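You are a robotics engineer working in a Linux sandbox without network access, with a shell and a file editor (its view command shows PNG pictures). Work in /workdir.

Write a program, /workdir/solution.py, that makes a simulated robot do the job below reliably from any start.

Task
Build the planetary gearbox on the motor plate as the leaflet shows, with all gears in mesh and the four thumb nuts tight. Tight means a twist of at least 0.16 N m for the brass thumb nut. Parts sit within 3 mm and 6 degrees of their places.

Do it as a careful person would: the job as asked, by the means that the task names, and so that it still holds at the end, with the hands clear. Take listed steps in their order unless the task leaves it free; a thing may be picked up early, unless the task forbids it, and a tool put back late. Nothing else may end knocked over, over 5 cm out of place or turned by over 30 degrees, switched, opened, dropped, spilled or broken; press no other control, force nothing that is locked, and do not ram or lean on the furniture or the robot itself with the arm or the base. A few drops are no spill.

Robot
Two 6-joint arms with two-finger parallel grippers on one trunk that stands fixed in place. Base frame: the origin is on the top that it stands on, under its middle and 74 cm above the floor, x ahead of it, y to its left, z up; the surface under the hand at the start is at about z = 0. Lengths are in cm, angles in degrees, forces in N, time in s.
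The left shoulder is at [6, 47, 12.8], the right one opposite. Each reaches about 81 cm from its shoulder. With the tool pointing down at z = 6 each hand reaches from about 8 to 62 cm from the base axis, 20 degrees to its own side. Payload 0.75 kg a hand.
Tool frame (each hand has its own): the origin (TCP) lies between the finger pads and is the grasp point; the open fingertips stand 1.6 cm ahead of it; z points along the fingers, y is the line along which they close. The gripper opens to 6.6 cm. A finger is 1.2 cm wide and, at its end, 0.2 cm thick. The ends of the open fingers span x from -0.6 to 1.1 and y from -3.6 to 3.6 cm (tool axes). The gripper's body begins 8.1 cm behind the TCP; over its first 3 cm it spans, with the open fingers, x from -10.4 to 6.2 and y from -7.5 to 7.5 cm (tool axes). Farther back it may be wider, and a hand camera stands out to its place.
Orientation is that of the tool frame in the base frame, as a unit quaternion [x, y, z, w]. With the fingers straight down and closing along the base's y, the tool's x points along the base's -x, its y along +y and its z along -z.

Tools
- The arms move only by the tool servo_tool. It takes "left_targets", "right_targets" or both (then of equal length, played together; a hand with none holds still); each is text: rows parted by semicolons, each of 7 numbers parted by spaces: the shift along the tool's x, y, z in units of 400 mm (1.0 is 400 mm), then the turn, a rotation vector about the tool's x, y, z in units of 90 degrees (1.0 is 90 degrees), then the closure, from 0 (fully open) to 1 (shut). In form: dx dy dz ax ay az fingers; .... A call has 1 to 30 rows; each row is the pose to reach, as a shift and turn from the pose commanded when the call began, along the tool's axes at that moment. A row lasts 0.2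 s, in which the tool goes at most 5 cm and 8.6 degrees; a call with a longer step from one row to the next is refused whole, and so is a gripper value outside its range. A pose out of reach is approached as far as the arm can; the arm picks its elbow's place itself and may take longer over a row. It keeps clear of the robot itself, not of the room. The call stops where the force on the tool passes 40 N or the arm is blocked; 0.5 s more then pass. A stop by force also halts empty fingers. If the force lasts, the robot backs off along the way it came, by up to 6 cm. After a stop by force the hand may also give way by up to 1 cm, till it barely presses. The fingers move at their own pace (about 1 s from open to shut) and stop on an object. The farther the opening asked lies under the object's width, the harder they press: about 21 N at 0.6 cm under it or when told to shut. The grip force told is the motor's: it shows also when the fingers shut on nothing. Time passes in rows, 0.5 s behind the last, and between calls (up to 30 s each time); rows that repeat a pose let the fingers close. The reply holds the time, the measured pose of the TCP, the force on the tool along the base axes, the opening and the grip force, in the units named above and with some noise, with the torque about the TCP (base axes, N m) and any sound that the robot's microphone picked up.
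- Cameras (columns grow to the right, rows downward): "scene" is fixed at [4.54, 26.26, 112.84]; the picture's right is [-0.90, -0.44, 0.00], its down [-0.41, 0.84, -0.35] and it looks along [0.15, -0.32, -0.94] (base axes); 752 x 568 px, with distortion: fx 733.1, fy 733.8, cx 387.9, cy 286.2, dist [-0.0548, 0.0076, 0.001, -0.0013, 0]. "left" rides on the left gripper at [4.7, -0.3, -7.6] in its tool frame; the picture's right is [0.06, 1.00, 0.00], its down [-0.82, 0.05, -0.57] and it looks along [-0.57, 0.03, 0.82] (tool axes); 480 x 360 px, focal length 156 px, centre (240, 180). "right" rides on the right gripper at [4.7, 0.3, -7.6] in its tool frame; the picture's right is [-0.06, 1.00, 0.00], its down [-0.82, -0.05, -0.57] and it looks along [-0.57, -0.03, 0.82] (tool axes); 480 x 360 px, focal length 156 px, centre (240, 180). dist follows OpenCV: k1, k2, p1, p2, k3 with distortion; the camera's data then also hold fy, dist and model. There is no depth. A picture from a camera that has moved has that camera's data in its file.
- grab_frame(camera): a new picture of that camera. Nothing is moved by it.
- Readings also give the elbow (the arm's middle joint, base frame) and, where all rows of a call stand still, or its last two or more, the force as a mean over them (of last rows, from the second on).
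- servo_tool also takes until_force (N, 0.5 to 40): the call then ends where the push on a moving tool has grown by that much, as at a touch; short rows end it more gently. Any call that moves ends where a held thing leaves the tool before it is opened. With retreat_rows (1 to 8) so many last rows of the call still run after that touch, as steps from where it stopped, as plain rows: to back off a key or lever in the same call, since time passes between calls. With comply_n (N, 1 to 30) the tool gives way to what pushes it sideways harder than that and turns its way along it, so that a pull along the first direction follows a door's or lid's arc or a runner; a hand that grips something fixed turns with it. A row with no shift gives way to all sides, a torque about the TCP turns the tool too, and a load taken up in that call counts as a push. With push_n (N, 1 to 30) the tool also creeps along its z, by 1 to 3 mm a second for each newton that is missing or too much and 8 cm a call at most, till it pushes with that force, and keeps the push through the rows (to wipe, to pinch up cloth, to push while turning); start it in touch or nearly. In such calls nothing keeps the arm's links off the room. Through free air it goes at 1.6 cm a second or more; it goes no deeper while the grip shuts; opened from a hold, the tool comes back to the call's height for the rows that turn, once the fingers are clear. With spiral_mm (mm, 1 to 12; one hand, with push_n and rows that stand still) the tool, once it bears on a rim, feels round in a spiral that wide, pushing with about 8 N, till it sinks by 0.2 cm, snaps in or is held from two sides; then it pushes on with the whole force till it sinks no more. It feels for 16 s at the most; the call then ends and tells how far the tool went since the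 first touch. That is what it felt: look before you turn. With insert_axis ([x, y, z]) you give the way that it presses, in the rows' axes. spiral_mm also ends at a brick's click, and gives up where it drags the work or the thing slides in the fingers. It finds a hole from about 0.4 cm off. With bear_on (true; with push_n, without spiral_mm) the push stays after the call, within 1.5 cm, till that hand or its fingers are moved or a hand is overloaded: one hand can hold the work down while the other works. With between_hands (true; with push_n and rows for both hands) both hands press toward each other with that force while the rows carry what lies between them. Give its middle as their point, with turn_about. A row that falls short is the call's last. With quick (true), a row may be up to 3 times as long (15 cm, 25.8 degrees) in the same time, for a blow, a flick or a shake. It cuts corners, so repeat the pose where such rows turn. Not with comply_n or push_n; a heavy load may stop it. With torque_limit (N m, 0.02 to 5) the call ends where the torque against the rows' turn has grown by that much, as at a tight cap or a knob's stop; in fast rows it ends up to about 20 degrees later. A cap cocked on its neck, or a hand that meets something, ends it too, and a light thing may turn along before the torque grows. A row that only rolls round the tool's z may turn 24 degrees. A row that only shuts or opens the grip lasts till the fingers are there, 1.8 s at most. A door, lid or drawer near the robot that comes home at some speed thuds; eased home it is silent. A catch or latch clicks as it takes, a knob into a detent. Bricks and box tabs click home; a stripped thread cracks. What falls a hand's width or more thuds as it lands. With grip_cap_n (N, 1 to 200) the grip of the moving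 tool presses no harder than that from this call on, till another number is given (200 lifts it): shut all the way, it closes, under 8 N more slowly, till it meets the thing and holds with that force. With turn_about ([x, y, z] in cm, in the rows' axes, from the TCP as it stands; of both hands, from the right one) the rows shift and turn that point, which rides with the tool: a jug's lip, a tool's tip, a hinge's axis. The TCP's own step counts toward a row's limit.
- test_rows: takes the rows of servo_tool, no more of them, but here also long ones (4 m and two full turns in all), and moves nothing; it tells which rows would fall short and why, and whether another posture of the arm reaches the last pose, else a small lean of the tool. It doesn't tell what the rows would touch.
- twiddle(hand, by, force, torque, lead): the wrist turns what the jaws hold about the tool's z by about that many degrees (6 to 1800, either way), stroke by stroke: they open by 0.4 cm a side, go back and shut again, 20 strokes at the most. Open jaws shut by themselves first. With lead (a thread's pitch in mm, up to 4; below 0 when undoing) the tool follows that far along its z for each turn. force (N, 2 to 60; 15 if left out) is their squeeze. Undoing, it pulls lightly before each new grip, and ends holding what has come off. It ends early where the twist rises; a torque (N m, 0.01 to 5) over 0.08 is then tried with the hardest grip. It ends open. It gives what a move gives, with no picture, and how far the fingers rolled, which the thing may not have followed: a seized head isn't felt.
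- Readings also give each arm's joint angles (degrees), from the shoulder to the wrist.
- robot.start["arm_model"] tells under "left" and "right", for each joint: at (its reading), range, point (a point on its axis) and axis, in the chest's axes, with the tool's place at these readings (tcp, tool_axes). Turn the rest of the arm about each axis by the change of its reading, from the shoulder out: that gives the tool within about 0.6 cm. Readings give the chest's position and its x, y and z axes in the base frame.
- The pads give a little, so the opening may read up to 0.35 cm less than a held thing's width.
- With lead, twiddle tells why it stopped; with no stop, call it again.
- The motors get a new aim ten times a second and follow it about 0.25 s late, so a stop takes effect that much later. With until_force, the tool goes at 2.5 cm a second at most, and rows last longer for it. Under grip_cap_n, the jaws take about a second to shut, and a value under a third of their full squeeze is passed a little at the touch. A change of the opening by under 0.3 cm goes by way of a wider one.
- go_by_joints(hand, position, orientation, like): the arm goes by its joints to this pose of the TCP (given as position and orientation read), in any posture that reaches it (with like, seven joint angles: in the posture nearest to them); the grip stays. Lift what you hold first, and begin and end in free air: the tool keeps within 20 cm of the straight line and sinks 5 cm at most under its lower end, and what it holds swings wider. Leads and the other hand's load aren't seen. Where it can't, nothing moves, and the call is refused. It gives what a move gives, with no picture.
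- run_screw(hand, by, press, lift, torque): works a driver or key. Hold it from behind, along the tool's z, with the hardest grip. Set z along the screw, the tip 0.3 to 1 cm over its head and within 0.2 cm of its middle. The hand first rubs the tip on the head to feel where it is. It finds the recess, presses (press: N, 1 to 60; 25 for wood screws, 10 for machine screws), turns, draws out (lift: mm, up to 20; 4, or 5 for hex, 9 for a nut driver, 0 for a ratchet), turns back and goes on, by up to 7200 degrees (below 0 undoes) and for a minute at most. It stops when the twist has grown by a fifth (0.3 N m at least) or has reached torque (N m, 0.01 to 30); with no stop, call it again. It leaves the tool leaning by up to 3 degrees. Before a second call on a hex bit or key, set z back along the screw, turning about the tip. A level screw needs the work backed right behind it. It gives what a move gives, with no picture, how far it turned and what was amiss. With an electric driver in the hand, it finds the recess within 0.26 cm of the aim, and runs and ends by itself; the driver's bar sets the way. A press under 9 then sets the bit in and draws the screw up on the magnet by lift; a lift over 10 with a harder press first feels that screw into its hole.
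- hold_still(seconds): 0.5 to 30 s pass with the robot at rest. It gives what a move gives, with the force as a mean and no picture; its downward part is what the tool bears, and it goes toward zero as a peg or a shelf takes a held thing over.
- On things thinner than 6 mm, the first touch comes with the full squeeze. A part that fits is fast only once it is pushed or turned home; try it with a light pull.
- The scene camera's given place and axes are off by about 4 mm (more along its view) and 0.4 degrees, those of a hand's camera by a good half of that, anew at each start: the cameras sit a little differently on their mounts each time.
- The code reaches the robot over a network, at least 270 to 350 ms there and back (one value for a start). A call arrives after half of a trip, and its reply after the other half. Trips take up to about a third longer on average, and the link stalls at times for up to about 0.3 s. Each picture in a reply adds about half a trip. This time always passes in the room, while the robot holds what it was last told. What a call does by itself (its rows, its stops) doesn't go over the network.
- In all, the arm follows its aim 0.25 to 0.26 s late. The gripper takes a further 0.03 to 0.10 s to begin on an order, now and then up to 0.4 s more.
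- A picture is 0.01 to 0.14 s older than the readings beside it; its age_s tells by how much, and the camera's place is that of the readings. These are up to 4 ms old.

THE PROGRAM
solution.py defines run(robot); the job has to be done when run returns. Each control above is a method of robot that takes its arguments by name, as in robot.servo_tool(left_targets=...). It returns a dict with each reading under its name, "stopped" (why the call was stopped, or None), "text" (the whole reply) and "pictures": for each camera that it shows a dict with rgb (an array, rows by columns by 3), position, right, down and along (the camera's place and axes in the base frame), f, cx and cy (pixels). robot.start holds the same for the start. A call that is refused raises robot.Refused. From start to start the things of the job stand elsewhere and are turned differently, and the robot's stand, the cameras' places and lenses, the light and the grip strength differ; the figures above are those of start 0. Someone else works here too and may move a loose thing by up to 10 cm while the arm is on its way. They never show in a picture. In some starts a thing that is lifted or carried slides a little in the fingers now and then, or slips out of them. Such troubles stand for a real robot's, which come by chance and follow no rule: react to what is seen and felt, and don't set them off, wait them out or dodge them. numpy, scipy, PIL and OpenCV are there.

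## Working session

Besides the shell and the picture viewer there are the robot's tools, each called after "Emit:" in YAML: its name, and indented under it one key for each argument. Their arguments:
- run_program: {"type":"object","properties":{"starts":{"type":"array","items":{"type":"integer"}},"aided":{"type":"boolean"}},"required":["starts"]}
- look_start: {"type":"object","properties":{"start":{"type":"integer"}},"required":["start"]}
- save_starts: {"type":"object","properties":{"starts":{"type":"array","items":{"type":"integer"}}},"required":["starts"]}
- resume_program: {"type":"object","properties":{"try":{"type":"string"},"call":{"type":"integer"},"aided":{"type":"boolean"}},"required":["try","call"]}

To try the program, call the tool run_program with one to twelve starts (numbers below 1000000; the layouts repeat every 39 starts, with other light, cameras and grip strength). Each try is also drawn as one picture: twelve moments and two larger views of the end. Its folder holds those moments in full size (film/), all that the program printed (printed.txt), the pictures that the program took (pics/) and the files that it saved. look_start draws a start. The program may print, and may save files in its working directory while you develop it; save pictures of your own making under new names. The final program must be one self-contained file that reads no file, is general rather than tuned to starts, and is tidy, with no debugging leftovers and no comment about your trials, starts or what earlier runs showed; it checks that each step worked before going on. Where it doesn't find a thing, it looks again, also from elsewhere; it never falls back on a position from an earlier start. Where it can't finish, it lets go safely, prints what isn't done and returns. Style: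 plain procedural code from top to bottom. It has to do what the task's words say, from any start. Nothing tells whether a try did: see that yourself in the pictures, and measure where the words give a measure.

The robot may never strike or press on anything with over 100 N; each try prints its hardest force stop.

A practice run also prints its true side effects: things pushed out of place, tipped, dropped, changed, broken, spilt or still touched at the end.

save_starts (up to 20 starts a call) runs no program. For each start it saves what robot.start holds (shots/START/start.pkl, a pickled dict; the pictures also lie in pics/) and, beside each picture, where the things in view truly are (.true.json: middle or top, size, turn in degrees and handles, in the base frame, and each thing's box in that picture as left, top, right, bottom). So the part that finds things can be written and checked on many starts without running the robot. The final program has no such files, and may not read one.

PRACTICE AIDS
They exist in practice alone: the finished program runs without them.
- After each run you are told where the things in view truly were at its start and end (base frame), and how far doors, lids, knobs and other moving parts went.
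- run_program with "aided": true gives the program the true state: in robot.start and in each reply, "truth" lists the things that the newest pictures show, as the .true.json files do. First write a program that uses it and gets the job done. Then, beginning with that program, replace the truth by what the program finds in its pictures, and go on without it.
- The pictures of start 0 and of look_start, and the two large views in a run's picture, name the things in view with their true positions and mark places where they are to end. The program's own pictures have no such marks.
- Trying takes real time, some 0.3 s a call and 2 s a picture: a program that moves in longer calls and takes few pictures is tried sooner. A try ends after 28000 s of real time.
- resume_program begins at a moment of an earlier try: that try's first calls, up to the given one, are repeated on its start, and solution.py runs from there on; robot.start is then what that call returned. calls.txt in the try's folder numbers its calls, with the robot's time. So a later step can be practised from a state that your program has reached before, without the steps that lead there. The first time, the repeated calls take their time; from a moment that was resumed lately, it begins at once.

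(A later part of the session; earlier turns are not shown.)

```bash
cd /workdir; ls; wc -l src/*.py; cat mk.sh final.sh; ls runs | tail -30
```

```text
__pycache__
cal2.pkl
exp
final.sh
kin.pkl
kin2.pkl
loc20.pkl
loc28.pkl
loc33.pkl
mk.sh
mv.pkl
pics
plates.pkl
pv.pkl
rests.pkl
runs
seq28.pkl
shots
sight.pkl
solution.py
src
src_028
src_033
src_035
start0
tools
view
  192 src/a_base.py
  177 src/b_move.py
  177 src/c_sight.py
  139 src/d_parts.py
   44 src/devlib.py
  210 src/e_survey.py
  232 src/f_plan.py
  103 src/g_start.py
   59 src/g_stray.py
  408 src/h_job.py
   46 src/z_dev.py
 1787 total
#!/bin/bash
cd /workdir; cat src/[a-y]_*.py "$@" src/z_dev.py > solution.py; python -m py_compile solution.py
#!/bin/bash
cd /workdir; cat src/[a-h]_*.py | grep -vE '^\s*say\(' > solution.py; python -m py_compile solution.py && wc -l solution.py
035_start106
035_start57
035_start71
035_start73
035_start81
035_start87
036_start0
036_start1
036_start10
036_start11
036_start2
036_start3
036_start4
036_start5
036_start6
036_start7
036_start8
036_start9
037_start10
037_start12
037_start13
037_start14
037_start15
037_start16
037_start17
037_start18
037_start4
037_start5
037_start8
037_start9
```

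```bash
cd /workdir; cat src/a_base.py src/b_move.py
```

```text
"""Builds the planetary gearbox on the motor plate. Lengths are in cm, angles in radians."""
import cv2
import numpy as np
from scipy.spatial.transform import Rotation

HANDS = ('left', 'right')
DEG = np.pi / 180
UP = np.array([0.0, 0.0, 1.0])

# The arm and its gripper.
UPPER_ARM, FOREARM, WRIST_TO_TCP, ELBOW_BEND = 30.59, 30.0, 19.973, 11.31 * DEG
FOOT_RADIUS, FOOT_TOP = 11.3, 8.9  # the robot keeps its hands out of this space round each arm's foot
FULL_OPENING = 6.6
TIP = 1.58
FINGER_EDGES = np.array([[[0.788, 0.117, 1.819], [1.899, 2.462, -3.686]],
                         [[-2.987, 0.795, -6.238], [-0.311, 0.054, 1.041]]])
FINGER_CORNERS = np.array([[0.86, 0.0, 1.6], [-0.15, 0.0, 1.6], [0.86, 0.22, 1.6], [2.0, 2.5, -3.8],
                           [1.9, 0.6, -3.8], [-2.8, 0.7, -5.6], [-2.4, 0.9, -7.0], [-2.4, 2.5, -7.0]])
FINGER_BOSS = np.array([[2.05 + 0.95 * np.cos(a), y, -5.0 + 0.95 * np.sin(a)]
                        for a in np.arange(8) * np.pi / 4 for y in (0.7, 2.6)]
                       + [[x, y, z] for x, z in ((2.0, -6.8), (-2.4, -7.0), (-2.6, -5.6)) for y in (0.8, 2.6)])

# The motor plate on its board; the pins' top is measured from the plate.
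PLATE_HALF, PLATE_THICK, PLATE_TOP, BOARD_HALF = 7.46, 0.47, 5.75, (7.8, 9.6)
ORBIT, PIN_TOP, TOOTH_TOP = 3.75, 5.66, 1.2

# The parts, in the leaflet's order. profile: radii and heights; filled: the share of its outline that has its colour;
# grip: the fingertips' height, the place along the pads, the width; entry and seat: heights of its foot over the plate;
# rests: the tilts, in degrees, in which it may lie after a fall; waist: the height and width at which it is then taken.
PARTS = {
    'sun': dict(count=1, height=3.3, profile=[(1.7, 0), (1.7, 1.2), (0.94, 3.3)], filled=(0.3, 2),
                grip=(1.8, 0.3, 1.9), entry=2.25, seat=0.17, teeth=12, pitch_radius=1.5, rests=(108,), waist=(2.4, 1.9)),
    'bearing': dict(count=4, height=1.1, profile=[(1.1, 0), (1.1, 1.1)], filled=(0.2, 2),
                    grip=(0.2, 0.3, 2.2), entry=PIN_TOP, seat=0.22, rests=(90,), waist=(0.6, 2.2)),
    'planet': dict(count=4, height=2.3, profile=[(2.45, 0), (2.45, 1.2), (1.48, 2.3)], filled=(0.3, 2),
                   grip=(1.42, 0.3, 3.0), entry=1.35, seat=0.22, teeth=18, pitch_radius=2.25, rests=(90, 180), waist=(0.6, 4.9)),
    'ring': dict(count=1, height=2.4, profile=[(7.15, 0), (7.15, 2.4)], filled=(0.1, 0.7),
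                 grip=(1.62, 0.3, 0.85), entry=1.35, seat=0.0, teeth=48, pitch_radius=6.0),
    'spacer': dict(count=4, height=2.6, profile=[(0.65, 0), (0.65, 2.6)], filled=(0.3, 2),
                   grip=(1.5, 0.3, 1.3), entry=PIN_TOP, seat=1.32, rests=(90,), waist=(1.55, 1.3)),
    'brace': dict(count=1, height=1.0, profile=[(4.3, 0), (4.3, 1.0)], filled=(0.2, 0.8),
                  grip=(0.2, 0.35, 3.45), entry=PIN_TOP, seat=3.9),
    'nut': dict(count=4, height=1.7, profile=[(0.8, 0), (1.2, 0.72), (1.2, 1.7)], filled=(0.2, 2),
                grip=(0.7, 0.1, 2.35), entry=PIN_TOP, seat=4.92, rests=(57, 90, 180), waist=(1.1, 2.35))}
RING_WALL = 6.72

ARM = {hand: {} for hand in HANDS}
JOB = {}


# ---------------------------------------------------------------- geometry

def rot_y(angle):
    c, s = np.cos(angle), np.sin(angle)
    return np.array([[c, 0, s], [0, 1, 0], [-s, 0, c]])


def rot_z(angle):
    c, s = np.cos(angle), np.sin(angle)
    return np.array([[c, -s, 0], [s, c, 0], [0, 0, 1]])


def pose(rotation, position):
    out = np.eye(4)
    out[:3, :3], out[:3, 3] = rotation, position
    return out


def invert(frame):
    return pose(frame[:3, :3].T, -frame[:3, :3].T @ frame[:3, 3])


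def apply(frame, points):
    return np.asarray(points, float) @ frame[:3, :3].T + frame[:3, 3]


def twist(six):
    """The pose given by a rotation vector and a shift."""
    return pose(cv2.Rodrigues(np.array(six[:3], float))[0], six[3:])


def untwist(frame):
    m = frame[:3, :3]
    axis = np.array([m[2, 1] - m[1, 2], m[0, 2] - m[2, 0], m[1, 0] - m[0, 1]]) / 2
    sine = np.sqrt(axis @ axis) + 1e-12
    return np.concatenate([axis * np.arctan2(sine, (m.trace() - 1) / 2) / sine, frame[:3, 3]])


def wrap(angle, period=2 * np.pi):
    return (angle + period / 2) % period - period / 2


def polar(radius, angle, z=0.0):
    return np.stack(np.broadcast_arrays(radius * np.cos(angle), radius * np.sin(angle), z), -1)


def facing(yaw, lean=0.0):
    """Fingers down, the camera looking toward yaw, the fingertips swung ahead by lean."""
    return rot_z(yaw) @ rot_y(np.pi - lean)


def solve(residuals, x, rounds):
    """Gauss-Newton steps; gives the solution and its information matrix."""
    for _ in range(rounds):
        r = residuals(x)
        slopes = np.stack([(residuals(x + step) - r) / 1e-5 for step in np.eye(len(x)) * 1e-5], 1)
        information = slopes.T @ slopes
        x = x - np.linalg.solve(information, slopes.T @ r)
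    return x, information


# ---------------------------------------------------------------- the arm's model

def forward(hand, q):
    base = rot_z(q[0])
    forearm = base @ rot_y(q[1] + q[2])
    tool = forearm @ rot_z(q[3]) @ rot_y(q[4]) @ rot_z(q[5])
    elbow = ARM[hand]['shoulder'] + UPPER_ARM * base @ rot_y(q[1] + ELBOW_BEND)[:, 2]
    return pose(tool, elbow + FOREARM * forearm[:, 2] + WRIST_TO_TCP * tool[:, 2])


def inverse(hand, tool):
    """Joint angles with the elbow up; a pose out of reach gives the stretched arm."""
    wrist = tool[:3, 3] - WRIST_TO_TCP * tool[:3, 2] - ARM[hand]['shoulder']
    span = np.clip(np.linalg.norm(wrist), 1, UPPER_ARM + FOREARM - 1e-6)
    heading, slope = np.arctan2(wrist[1], wrist[0]), np.arctan2(np.hypot(*wrist[:2]), wrist[2])
    upper = slope - np.arccos((UPPER_ARM ** 2 + span ** 2 - FOREARM ** 2) / (2 * UPPER_ARM * span)) - ELBOW_BEND
    fore = slope + np.arccos((FOREARM ** 2 + span ** 2 - UPPER_ARM ** 2) / (2 * FOREARM * span))
    m = (rot_z(heading) @ rot_y(fore)).T @ tool[:3, :3]
    return np.array([heading, upper, fore - upper, np.arctan2(m[1, 2], m[0, 2]),
                     np.arccos(np.clip(m[2, 2], -1, 1)), np.arctan2(m[2, 1], -m[2, 0])])


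# An arm's errors: six joint offsets, four sags under weight, the stand's tilt and shift, the camera's seat.
ERROR_SPREAD = np.r_[[2.5 * DEG] * 6, [0.2 * DEG] * 4, [0.3 * DEG] * 2, [0.15] * 2, [0.15 * DEG] * 3, [0.06] * 3]


def joint_errors(q, errors):
    upper, fore = np.sin(q[1] + ELBOW_BEND), np.sin(q[1] + q[2])
    roll = -fore * np.sin(q[3]) * np.sin(q[4])
    pitch = fore * np.cos(q[3]) * np.cos(q[4]) + np.cos(q[1] + q[2]) * np.sin(q[4])
    return errors[:6] + np.r_[0, errors[6:10] * [upper + 0.6 * fore, fore, roll, pitch], 0]


def stand(hand, errors):
    tilt, shoulder = twist(np.r_[errors[10:12], 0, errors[12:14], 0]), ARM[hand]['shoulder']
    tilt[:3, 3] += shoulder - tilt[:3, :3] @ shoulder
    return tilt


def true_tool(hand, q, errors=None):
    """Where the tool really is when its joints read q."""
    errors = ARM[hand]['errors'] if errors is None else errors
    return stand(hand, errors) @ forward(hand, q + joint_errors(q, errors))


def joints_for(hand, tool):
    """The joint readings at which the tool really has this pose."""
    errors = ARM[hand]['errors']
    q = inverse(hand, invert(stand(hand, errors)) @ tool)
    return q - joint_errors(q - errors[:6], errors)


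def camera_mount(hand, errors=None):
    errors = ARM[hand]['errors'] if errors is None else errors
    return ARM[hand]['mount'] @ twist(errors[14:])


def read_pose(reply, hand):
    return pose(Rotation.from_quat(reply[hand + '_orientation']).as_matrix(), reply[hand + '_position'])


def given_camera(picture):
    axes = np.stack([picture['right'], picture['down'], picture['along']], 1)
    return pose(Rotation.from_matrix(axes).as_matrix(), picture['position'])


def set_up(robot):
    JOB.update(robot=robot, sightings=[], plate=None, wood={}, parts=[], built=[], placers=[], lost=[], room=None,
               busy=None, surveys=0)
    for hand, arm in ARM.items():
        side = -1 if hand == 'left' else 1
        arm['shoulder'] = np.add(robot.start['arm_model'][hand]['point'][1], robot.start['chest position'])
        arm['errors'] = np.zeros(len(ERROR_SPREAD))
        arm['drawn mount'] = pose(rot_z(side * 3.45 * DEG), 0) @ pose(rot_y(-35 * DEG) @ rot_z(90 * DEG), [4.708, 0, -7.6])
        arm['mount'] = arm['drawn mount']
        arm['command'] = read_pose(robot.start, hand)
        arm['q'] = inverse(hand, arm['command'])
        arm['closure'], arm['held'], arm['sure'] = 0.0, None, False
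        arm['width'] = robot.start[hand + '_grip_width']
        arm['camera shift'] = (given_camera(robot.start['pictures'][hand]) - arm['command'] @ arm['mount'])[:3, 3] * [1, 1, 0]


# ---------------------------------------------------------------- moving the arms

LONGEST_SPAN = 60.0


def tool_now(hand):
    return true_tool(hand, ARM[hand]['q'])


def shifted(frame, shift):
    return pose(frame[:3, :3], frame[:3, 3] + shift)


def take_readings(reply):
    for hand, arm in ARM.items():
        tool = read_pose(reply, hand)
        arm['q'], arm['width'] = inverse(hand, tool), reply[hand + '_grip_width']
        arm['twist'] = -tool[:3, 2] @ reply[hand + '_wrist_torque']


def send(hand, steps, **options):
    """One call of the servo with rows of turn and shift; gives why the robot stopped short, or None."""
    arm = ARM[hand]
    rows = ';'.join(' '.join('%.6f' % value for value in (*step[3:] / 40, *step[:3] / (90 * DEG), arm['closure']))
                    for step in steps)
    reply = JOB['robot'].servo_tool(**{hand + '_targets': rows}, **options)
    take_readings(reply)
    stop = reply['stopped'] or next((key for key in reply if 'out of reach' in key), None)
    if stop:
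        guess_command(hand)
    else:
        arm['command'] = arm['command'] @ twist(steps[-1])
    return stop


def play(hand, joint_rows):
    """Sends rows of commanded joint angles as tool poses; False if the robot stopped short."""
    commands = [ARM[hand]['command']]
    for q in joint_rows:
        start = commands[-1]
        step = untwist(invert(start) @ forward(hand, q))
        count = int(max(np.linalg.norm(step[:3]) / (8.3 * DEG), np.linalg.norm(step[3:]) / 4.8)) + 1
        commands += [start @ twist(step * (k + 1) / count) for k in range(count)]
    return not any(send(hand, [untwist(invert(ARM[hand]['command']) @ command) for command in commands[first:first + 20]])
                   for first in range(1, len(commands), 20))


def roll(hand, angle, pace, **options):
    """Turns the last joint alone to this angle; gives why it stopped short, or None."""
    by = angle - inverse(hand, ARM[hand]['command'])[5]
    return send(hand, np.linspace(0, [0, 0, by, 0, 0, 0], int(abs(by) / pace) + 2)[1:], **options)


def friction_lag(q, way):
    """How far weight and friction hold each joint from its command; way is 1 or -1 as it turns, 0 at rest."""
    load = np.sin(q[1] + ELBOW_BEND) + 0.95 * np.sin(q[1] + q[2])
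    return (np.array([0, 0.79 * load, 0.3, 0, 0.05, 0]) - way * np.array([0.15, 0.54 * load, 0.45, 0.15, 0.25, 0.2])) * DEG


def guess_command(hand):
    """After a stop, the pose that the arm was last told is known only from where it rests."""
    arm = ARM[hand]
    arm['command'], arm['sure'] = forward(hand, arm['q'] - friction_lag(arm['q'], 0)), False


def know_command(hand):
    """Commands the pose that the arm has, so that later rows start from a known pose."""
    arm = ARM[hand]
    if not arm['sure']:
        guess_command(hand)
        try:
            take_readings(JOB['robot'].go_by_joints(hand=hand, position=list(arm['command'][:3, 3]),
                                                    orientation=list(Rotation.from_matrix(arm['command'][:3, :3]).as_quat())))
        except JOB['robot'].Refused:
            return
        arm['sure'] = True


def follow(hand, path):
    """Takes the joints through these readings, leading each one by what its friction holds back."""
    last, rows = ARM[hand]['q'], []
    for q in path:
        rows.append(q - friction_lag(q, np.clip((q - last) / (0.05 * DEG), -1, 1)))
        last = q
    return play(hand, rows + rows[-1:])


def glide(hand, goal, step=1.0):
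    """Moves the tool in a straight line to a pose nearby."""
    start = tool_now(hand)
    way = untwist(invert(start) @ goal)
    count = int(max(np.linalg.norm(way[3:]) / step, np.linalg.norm(way[:3]) / (6 * DEG))) + 1
    return follow(hand, [joints_for(hand, start @ twist(way * (k + 1) / count)) for k in range(count)])


def fine_joints(hand, point):
    """Joint turns per cm of shift of a point of the tool, by the waist, the shoulder and the wrist's pitch alone."""
    q = ARM[hand]['q']
    slopes = np.stack([apply(true_tool(hand, q + np.eye(6)[k] * 1e-4), point) - apply(true_tool(hand, q), point)
                       for k in (0, 1, 4)], 1) / 1e-4
    return np.eye(6)[:, [0, 1, 4]] @ np.linalg.inv(slopes)


def work_in(hand, point, goal, stir, wiggle=0.0, rows=14):
    """Lowers a point of the tool to a place below it by the shoulder alone, stirring and twisting more and more on the way."""
    q, slopes = ARM[hand]['q'], fine_joints(hand, point)
    miss, commands = goal - apply(tool_now(hand), point), []
    for k in range(1, rows + 1):
        share = min(k / 10, 1)
        aim = q + slopes @ (miss * [1, 1, share] + polar(stir * share * (k < rows), k * 2 * np.pi / 5))
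        aim[5] += wiggle * k / rows * (k < rows) * np.sin(k * 2 * np.pi / 7)
        commands.append(aim - friction_lag(aim, np.array([0, 1, 0, 0, 0, 0])))
    return play(hand, commands)


def rest_at(hand, q):
    """Lets the arm come to rest at these joint readings, with its last joint as it is."""
    q = np.r_[q[:5], ARM[hand]['q'][5]]
    play(hand, [q - friction_lag(q, 0)] * 3)


def want_opening(hand, opening):
    ARM[hand]['closure'] = float(np.clip(1 - opening / FULL_OPENING, 0, 1))


def set_opening(hand, opening):
    want_opening(hand, opening)
    return play(hand, [inverse(hand, ARM[hand]['command'])] * 3)


def holds(hand):
    held = ARM[hand]['held']
    return held is not None and -0.45 < ARM[hand]['width'] - PARTS[held['kind']]['grip'][2] < 0.35


def stance(hand, tool):
    """A pose as heading and distance from the shoulder, height, yaw from that heading, and lean."""
    x, y = tool[:2, 3] - ARM[hand]['shoulder'][:2]
    heading, yaw = np.arctan2(y, x), np.arctan2(-tool[0, 1], tool[1, 1])
    return np.array([heading, np.hypot(x, y), tool[2, 3], wrap(yaw - heading), np.arctan2(-tool[2, 0], -tool[2, 2])])


def stance_pose(hand, values):
    heading, distance, z, yaw, lean = values
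    return pose(facing(heading + yaw, lean), ARM[hand]['shoulder'] * [1, 1, 0] + polar(distance, heading, z))


def span(hand, tool):
    """How far the wrist has to be from the shoulder."""
    return np.linalg.norm(tool[:3, 3] - WRIST_TO_TCP * tool[:3, 2] - ARM[hand]['shoulder'])


def within_reach(hand, tool):
    """This pose, drawn toward the shoulder as far as the arm needs it."""
    wrist = tool[:3, 3] - WRIST_TO_TCP * tool[:3, 2] - ARM[hand]['shoulder']
    share = np.sqrt(max((LONGEST_SPAN + 0.1) ** 2 - wrist[2] ** 2, 1)) / np.hypot(*wrist[:2])
    return shifted(tool, wrist * [1, 1, 0] * min(share - 1, 0))


def route(hand, start, goal, height, farthest):
    """Up to a height, round the shoulder no farther out than given, and down."""
    ends = [stance(hand, start), stance(hand, goal)]
    raised = [np.r_[end[:2], max(end[2], height), end[3:]] for end in ends]
    drawn_in = [np.r_[end[0], min(end[1], farthest), end[2:]] for end in raised]
    corners, path = [ends[0], raised[0], *drawn_in, raised[1], ends[1]], []
    for a, b in zip(corners, corners[1:]):
        change = abs(b - a)
        count = int(np.ceil(max(np.hypot(change[0] * max(a[1], b[1]), np.hypot(change[1], change[2])) / 3.5,
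                                np.hypot((b - a)[[0, 3]].sum(), change[4]) / (7.5 * DEG))))
        path += [stance_pose(hand, values) for values in np.linspace(a, b, count + 1)[1:]]
    return [within_reach(hand, tool) for tool in path[:-1] + [goal]]


def look(hand):
    return make_view(hand, JOB['robot'].grab_frame(camera=hand)['pictures'][hand])
```

```bash
cd /workdir; cat src/c_sight.py src/d_parts.py
```

```text
# ---------------------------------------------------------------- edges in the hand cameras' pictures

def project(view, camera, points):
    local = (points - camera[:3, 3]) @ camera[:3, :3]
    return local[..., :2] / np.maximum(local[..., 2:], 0.05) * view['f'] + view['centre']


def cover(view, camera, points, margin=5):
    """Blanks the part of the picture behind the hull of these points."""
    hull = cv2.convexHull(np.clip(project(view, camera, points), -4000, 4000).round().astype(np.int32))
    mask = np.zeros(view['image'].shape[:2], np.uint8)
    cv2.fillConvexPoly(mask, hull, 1)
    cv2.polylines(mask, [hull], True, 1, margin)
    view['image'][mask > 0] = np.nan


def plain_view(name, picture):
    """A picture, freed of its lens's distortion, with its camera where the robot says it is."""
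    image, f, centre = picture['rgb'].astype(np.float32), picture['f'], np.array([picture['cx'], picture['cy']])
    if picture.get('dist') is not None:
        lens = np.array([[f, 0, centre[0]], [0, picture.get('fy', f), centre[1]], [0, 0, 1]])
        image = cv2.undistort(image, lens, np.array(picture['dist'], float), None, lens * [1, f / lens[1, 1], 1])
    return {'name': name, 'image': cv2.GaussianBlur(image, (0, 0), 0.55), 'camera': given_camera(picture), 'f': f, 'centre': centre}


def place_view(view):
    """Puts a hand camera's view where the arm's errors, as known by now, say it was taken."""
    view['tool'] = true_tool(view['name'], view['q'])
    view['camera'] = view['tool'] @ camera_mount(view['name'])
    return view


def make_view(hand, picture, fingers=False):
    arm, view = ARM[hand], plain_view(hand, picture)
    view.update(q=inverse(hand, shifted(view['camera'], -arm['camera shift']) @ invert(arm['drawn mount'])))
    place_view(view)
    for side in () if fingers else (-1, 1):
        for corners in (FINGER_CORNERS, FINGER_BOSS):
            cover(view, camera_mount(hand), (corners + [0, arm['width'] / 2, 0]) * [1, side, 1], 3)
    return view


def sample(image, pixels):
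    """The picture's colours at these pixels; nan where it is blanked or ends."""
    flat = pixels.reshape(-1, pixels.shape[-2], 2).astype(np.float32)
    colours = cv2.remap(image, flat, None, cv2.INTER_LINEAR, borderValue=[np.nan] * 4)
    return colours.reshape(pixels.shape[:-1] + image.shape[2:])


def edge_normals(view, camera, edges):
    """Edges are rows of (point, tangent, colour weights); the normals point to their right."""
    pixels = project(view, camera, edges[:, :3])
    along = project(view, camera, edges[:, :3] + 1e-3 * edges[:, 3:6]) - pixels
    return pixels, along[:, ::-1] * [-1, 1] / (np.linalg.norm(along, axis=1, keepdims=True) + 1e-12)


def contrast(change, edges):
    """How strongly a change of colour across each edge is of the kind expected; any kind, if it has no weights."""
    weights = edges[:, None, 6:]
    return np.where(weights.any(-1), (change * weights).sum(-1), np.sqrt((change ** 2).mean(-1)))


def shade_gain(colours):
    """Edges in the shade count for more, by up to three times."""
    return np.clip(120 / (np.nan_to_num(colours.mean(-1), nan=120) + 20), 1, 3)


def snap(view, camera, edges, reach):
    """For each edge point, the best edge within reach pixels across it: pixel, normal and strength."""
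    pixels, normals = edge_normals(view, camera, edges)
    steps = np.arange(-reach - 1, reach + 1.01, 0.5)
    colours = sample(view['image'], pixels[:, None] + steps[:, None] * normals[:, None])
    strength = contrast(colours[:, 2:] - colours[:, :-2], edges) * shade_gain(colours[:, len(steps) // 2, None])
    steps = steps[1:-1]
    before, peak, after = strength[:, :-2], strength[:, 1:-1], strength[:, 2:]
    score = np.where((peak >= before) & (peak > after), peak, 0) * np.exp(-0.5 * (steps[1:-1] / reach) ** 2)
    rows, best = np.arange(len(edges)), score.argmax(1)
    before, peak, after = before[rows, best], peak[rows, best], after[rows, best]
    offsets = steps[1:-1][best] + np.nan_to_num(0.25 * (before - after) / np.minimum(before - 2 * peak + after, -1e-6))
    seen = np.isfinite(strength[:, len(steps) // 2])
    return pixels + offsets[:, None] * normals, normals, np.where(seen, np.where(score[rows, best] > 0, peak, 0), -1)


def fit_edges(views, cameras, edges, x, spread, reaches, faint=6.0, prior=None):
    """Moves x, from which cameras(x) places each view's camera in the model, till the edges lie on the pictures'."""
    prior = x if prior is None else prior
    for reach in reaches:
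        models = [edges(camera) for camera in cameras(x)]
        found = [snap(view, camera, model, reach) for view, camera, model in zip(views, cameras(x), models)]
        strength = np.concatenate([one[2] for one in found])

        def misses(y):
            return np.concatenate([((project(view, camera, model[:, :3]) - one[0]) * one[1]).sum(1)
                                   for view, camera, model, one in zip(views, cameras(y), models, found)])

        scale = max(reach / 5, 0.3)
        for _ in range(3):
            weights = (strength > faint) / np.hypot(scale, misses(x)) / 1.5
            x, information = solve(lambda y: np.r_[misses(y) * weights, (y - prior) / spread], x, 1)
    hits = (strength > faint) & (abs(misses(x)) < 0.8)
    return {'x': x, 'information': information, 'hits': hits, 'seen': strength >= 0,
            'share': hits.sum() / max((strength >= 0).sum(), 1)}


def line(start, end, count, weights=(0, 0, 0)):
    points = np.linspace(start, end, 2 * count + 1)[1::2]
    return np.c_[points, np.tile(np.r_[np.subtract(end, start), weights], (count, 1))]


def circle(radius, z, count, weights=(0, 0, 0), centre=(0, 0, 0)):
    angles = np.arange(count) * 2 * np.pi / count
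    return np.c_[polar(radius, angles, z) + centre, polar(1, angles + np.pi / 2), np.tile(weights, (count, 1))]


def seat_camera(hand, pictures):
    """Finds how the hand's camera sits on its mount from the edges of the open fingers."""
    arm, edges = ARM[hand], []
    for start, end in FINGER_EDGES + [0, FULL_OPENING / 2, 0]:
        start, end = start + 0.12 * (end - start), end + 0.15 * (start - end)
        edges += [line(start, end, 30, [-1, 0, 0]), line(end * [1, -1, 1], start * [1, -1, 1], 30, [-1, 0, 0])]
    views = [make_view(hand, picture, True) for picture in pictures]
    fit = fit_edges(views, lambda x: [arm['drawn mount'] @ twist(x)] * len(views), lambda camera: np.concatenate(edges),
                    np.zeros(6), np.r_[[0.15 * DEG] * 3, [0.25] * 3], (14, 8, 4, 2, 2), 15)
    arm['mount'] = arm['drawn mount'] @ twist(fit['x'])
    return fit['share'] > 0.6


# ---------------------------------------------------------------- the plate, and the arms' errors seen against it

def plate_frame(place=None):
    x, y, yaw = JOB['plate'] if place is None else place
    return pose(rot_z(yaw), [x, y, PLATE_TOP])


def plate_edges(camera):
    """The plate's outline: the lower edge of the sides that face the camera, the upper edge of the others."""
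    edges = []
    for angle in np.arange(4) * np.pi / 2:
        out, along = polar(1, angle), polar(PLATE_HALF - 0.15, angle + np.pi / 2)
        middle = out * PLATE_HALF - UP * PLATE_THICK * (camera[:3, 3] @ out > PLATE_HALF)
        edges.append(line(middle - along, middle + along, 50, [1, 0, 0]))
    return np.concatenate(edges)


def fit_plate(view, camera, reaches, spread):
    fit = fit_edges([view], lambda x: [camera @ twist(x)], plate_edges, np.zeros(6), spread, reaches, 10)
    fit['camera'] = camera @ twist(fit['x'])
    fit['sides'] = int((fit['hits'].reshape(4, -1).sum(1) >= 8).sum())
    return fit


def calibrate(rounds=4):
    """Fits both arms' errors and the plate's place to all sightings of the plate."""
    def misses(x):
        to_plate, out = invert(plate_frame(x[40:])), []
        for sighting in JOB['sightings']:
            hand = sighting['hand']
            errors = x[20 * HANDS.index(hand):][:20]
            camera = to_plate @ true_tool(hand, sighting['q'], errors) @ camera_mount(hand, errors)
            out.append(sighting['root'] @ untwist(invert(sighting['camera']) @ camera))
        return np.array(out)

    x = np.r_[ARM['left']['errors'], ARM['right']['errors'], JOB['plate']]
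    prior, spread = np.r_[np.zeros(40), JOB['plate guess']], np.r_[ERROR_SPREAD, ERROR_SPREAD, 3, 3, 0.1]
    weights = 1
    for _ in range(rounds):
        x, _ = solve(lambda y: np.r_[(y - prior) / spread, (weights * misses(y)).ravel()], x, 1)
        weights = 1 / np.sqrt(1 + (misses(x) ** 2).sum(1, keepdims=True) / 30)
    ARM['left']['errors'], ARM['right']['errors'], JOB['plate'] = x[:20], x[20:40], x[40:]


def note_sighting(view, fit):
    scatter = np.linalg.inv(fit['information']) + np.diag(np.r_[[0.06 * DEG] * 3, [0.02] * 3] ** 2)
    JOB['sightings'].append({'hand': view['name'], 'q': view['q'], 'camera': fit['camera'],
                             'root': np.linalg.cholesky(np.linalg.inv(scatter)).T})


# ---------------------------------------------------------------- the parts' outlines

LIGHTER, REDDER, BLUER, ANY = np.full(3, 1 / 3), np.array([1, -0.5, -0.5]), np.array([0, -0.5, 1.0]), np.zeros(3)

# For a part in any pose: how the table differs from it in colour, the circles on its top and on its foot,
# and how well its outline has to fit before it counts as fallen over.
SEAL = [(0.912, -REDDER), (0.6, REDDER)]
LOOKS = {'sun': (np.array([-0.7, 0.3, 0.7]), [(0.26, LIGHTER)], [(0.26, LIGHTER)], 1.15),
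         'bearing': (ANY, SEAL, SEAL, 1.15),
         'planet': (np.array([0.7, 0, -1]), [(0.75, LIGHTER), (1.48, ANY)], [(1.12, LIGHTER)] * 2, 1.3),
         'spacer': (LIGHTER, [], [], 1.75),
         'nut': (BLUER, [(0.41, LIGHTER)], [(0.45, LIGHTER)], 1.0)}


def cylinder(camera, radius, low, high, count, weights):
    """The silhouette of a cylinder round the z axis: a half of each rim and its two sides."""
    distance, bearing, edges = np.hypot(*camera[:2, 3]), np.arctan2(camera[1, 3], camera[0, 3]), []
    for z, end in ((high, 1), (low, -1)):
        rim, over = circle(radius, z, count, weights), np.sign(camera[2, 3] - z)
        rim[:, 3:6] *= over
        edges.append(rim[(rim[:, :2] @ camera[:2, 3] > radius ** 2) != (over == end)])
    if distance > 1.5 * radius:
        half, count = np.arccos(radius / distance), int(np.clip((high - low) * 6, 6, 12))
        edges += [line(polar(radius, bearing + half, low), polar(radius, bearing + half, high), count, weights),
                  line(polar(radius, bearing - half, high), polar(radius, bearing - half, low), count, weights)]
    return np.concatenate(edges)


def part_edges(kind, camera):
    """The edges of a part that stands at the origin, as this camera sees them."""
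    top = PARTS[kind]['height']
    if kind == 'sun':
        edges = [circle(0.26, top - 0.1, 16, [1, 0, 0]), circle(0.94, top, 40)]
    elif kind == 'bearing':
        edges = [circle(0.912, top, 40, -REDDER), circle(0.6, top, 24, REDDER)]
    elif kind == 'planet':
        edges = [circle(0.75, top, 40, [0, 0, 1]), circle(1.48, top, 40)]
    elif kind == 'spacer':
        edges = [cylinder(camera, 0.65, 0, top, 32, LIGHTER), circle(0.46, top, 16, LIGHTER)]
    elif kind == 'nut':
        edges = [cylinder(camera, 1.16, 0.72, top, 32, weights) for weights in (BLUER, ANY)] + [circle(0.41, top, 32)]
    elif kind == 'ring':
        edges = [cylinder(camera, 7.15, 0, top, 120, REDDER), circle(6.3, top, 60)]
    else:
        arm = np.concatenate([circle(1.04, top, 24, centre=[ORBIT, 0, 0])[np.r_[0:9, 16:24]],
                              circle(0.42, top, 12, [0, 0, 1], [ORBIT, 0, 0]),
                              line([1.2, -0.8, top], [2.7, -0.8, top], 5), line([2.7, 0.8, top], [1.2, 0.8, top], 5)])
        edges = [np.c_[arm[:, :3] @ rot_z(angle).T, arm[:, 3:6] @ rot_z(angle).T, arm[:, 6:]] for angle in np.arange(4) * np.pi / 2]
    return np.concatenate(edges)


def outline_edges(kind, camera):
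    """The silhouette and the nearer face of a part at the origin, as a camera on any side of it sees them."""
    part, (tint, top, foot, _), edges = PARTS[kind], LOOKS[kind], []
    discs = [(min(one[0], other[0]), one[1], other[1]) for one, other in zip(part['profile'], part['profile'][1:])]
    teeth_show = 'teeth' in part and abs(camera[2, 3]) > 0.7 * np.hypot(*camera[:2, 3])
    for disc in discs[int(teeth_show):]:
        outline = cylinder(camera, disc[0] - 0.02, *disc[1:], int(min(disc[0], 1.2) * 40), tint)
        rays = camera[:3, 3] - outline[:, :3]
        sight = outline[:, None, :3] + np.linspace(-3, 3, 61)[:, None] * (rays / np.linalg.norm(rays, axis=1, keepdims=True))[:, None]
        clear = np.ones(len(outline), bool)
        for radius, low, high in set(discs) - {disc}:
            clear &= ~((np.hypot(sight[..., 0], sight[..., 1]) < radius) & (sight[..., 2] > low) & (sight[..., 2] < high)).any(1)
        edges.append(outline[clear])
    for z, end, face in ((part['height'], 1, top), (0, -1, foot)):
        if (camera[2, 3] - z) * end > 0.25 * np.hypot(*camera[:2, 3]):
            edges += [circle(radius, z, 20, weights * end) for radius, weights in face]
    return np.concatenate(edges)


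def standing(x):
    """The pose of an upright part from its x, y, z and turn."""
    return pose(rot_z(x[3]), x[:3])


def resting(kind, x, tilt):
    """The pose of a part that rests with its middle over x, y on the height z, and its top tilted toward its turn."""
    lowest = min(z * np.cos(tilt) - radius * abs(np.sin(tilt)) for radius, z in PARTS[kind]['profile'])
    return standing(x) @ pose(rot_y(tilt), [-np.sin(tilt) * PARTS[kind]['height'] / 2, 0, -lowest])


def edge_scores(view, frame, edges, shifts):
    """How well a part's edges lie on the picture's, for each of these shifts of its pose."""
    camera = invert(frame) @ view['camera']
    normals = edge_normals(view, camera, edges)[1][:, None]
    pixels = project(view, camera, edges[:, None, :3] + shifts @ frame[:3, :3])
    right, left = (sample(view['image'], pixels + side * normals) for side in (0.8, -0.8))
    return np.nan_to_num(np.tanh(contrast(right - left, edges) * shade_gain((right + left) / 2) / 40)).mean(0)


def best_match(view, kind, place, reach, turns, tilt=None):
    """Slides and turns a part's edges, or with a tilt its outline, over the picture; gives where they fit best."""
    span, best = np.arange(-reach, reach + 1e-6, 0.08), (-1, place)
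    shifts = np.stack(np.meshgrid(span, span, [0]), -1).reshape(-1, 3)
    for turn in turns:
        frame = resting(kind, place + [0, 0, 0, turn], tilt or 0)
        edges = (part_edges if tilt is None else outline_edges)(kind, invert(frame) @ view['camera'])
        scores = edge_scores(view, frame, edges[::2], shifts)
        best = max(best, (scores.max(), place + np.r_[shifts[scores.argmax()], turn]), key=lambda one: one[0])
    return best[1]


def fit_part(view, kind, place, prior, spread, reaches=(3, 2, 1.5), tilt=None):
    spread = np.r_[spread, 0.2 if kind == 'brace' or np.sin(tilt or 0) > 0.1 else 1e-4]
    return fit_edges([view], lambda x: [invert(resting(kind, x, tilt or 0)) @ view['camera']],
                     lambda camera: (part_edges if tilt is None else outline_edges)(kind, camera), place, spread, reaches, prior=prior)


def fit_held(hand, view):
    """Corrects the pose of the held part in the tool's frame; where it isn't as it was taken, tries how it may have slid."""
    held, mount = ARM[hand]['held'], camera_mount(hand)
    spread = np.r_[[1.5 * DEG] * 2, 3 * DEG if held['kind'] == 'brace' else 1e-4, 0.25, 0.1, 0.1]

    def fit_near(grip, x):
        fit = fit_edges([view], lambda y: [invert(grip @ twist(y)) @ mount], lambda camera: part_edges(held['kind'], camera),
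                        x, spread, (5, 3, 2, 1.5), prior=np.zeros(6))
        return fit['share'], grip @ twist(fit['x'])

    share, grip = fit_near(held['taken'], untwist(invert(held['taken']) @ held['grip']))
    say('   held', untwist(invert(held['taken']) @ grip) * [57, 57, 57, 1, 1, 1], round(share, 2), ARM[hand]['width'])
    if share > 0.5:
        held['grip'] = grip
        return
    slides = [pose(rot_y(tilt * DEG), [x, 0, z + 1]) for x in (-0.4, 0, 0.4) for z in (-0.5, 0, 0.5) for tilt in (-8, 0, 8)]
    share, grip = max((fit_near(slide @ shifted(held['grip'], -UP), np.zeros(6)) for slide in slides), key=lambda fit: fit[0])
    if share > 0.72:
        say('   SLID', untwist(invert(held['taken']) @ grip) * [57, 57, 57, 1, 1, 1], round(share, 2))
        held['grip'] = held['taken'] = grip


def tooth_turn(view, frame, kind):
    """How far a gear's teeth are turned in this frame."""
    teeth, colour = PARTS[kind]['teeth'], {'sun': [1, 0, -1], 'planet': [0, 0, 1], 'ring': [-1, 1, 0]}[kind]
    angles = np.arange(teeth * 12) * np.pi / 6 / teeth
    points = apply(frame, polar(PARTS[kind]['pitch_radius'] + np.array([[-0.08], [0], [0.08]]), angles, TOOTH_TOP))
    values = (sample(view['image'], project(view, view['camera'], points)) @ colour).mean(0)
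    values -= np.mean([np.roll(values, k) for k in range(-6, 6)], 0)
    return np.angle(np.nansum(values * np.exp(1j * teeth * angles))) / teeth
```

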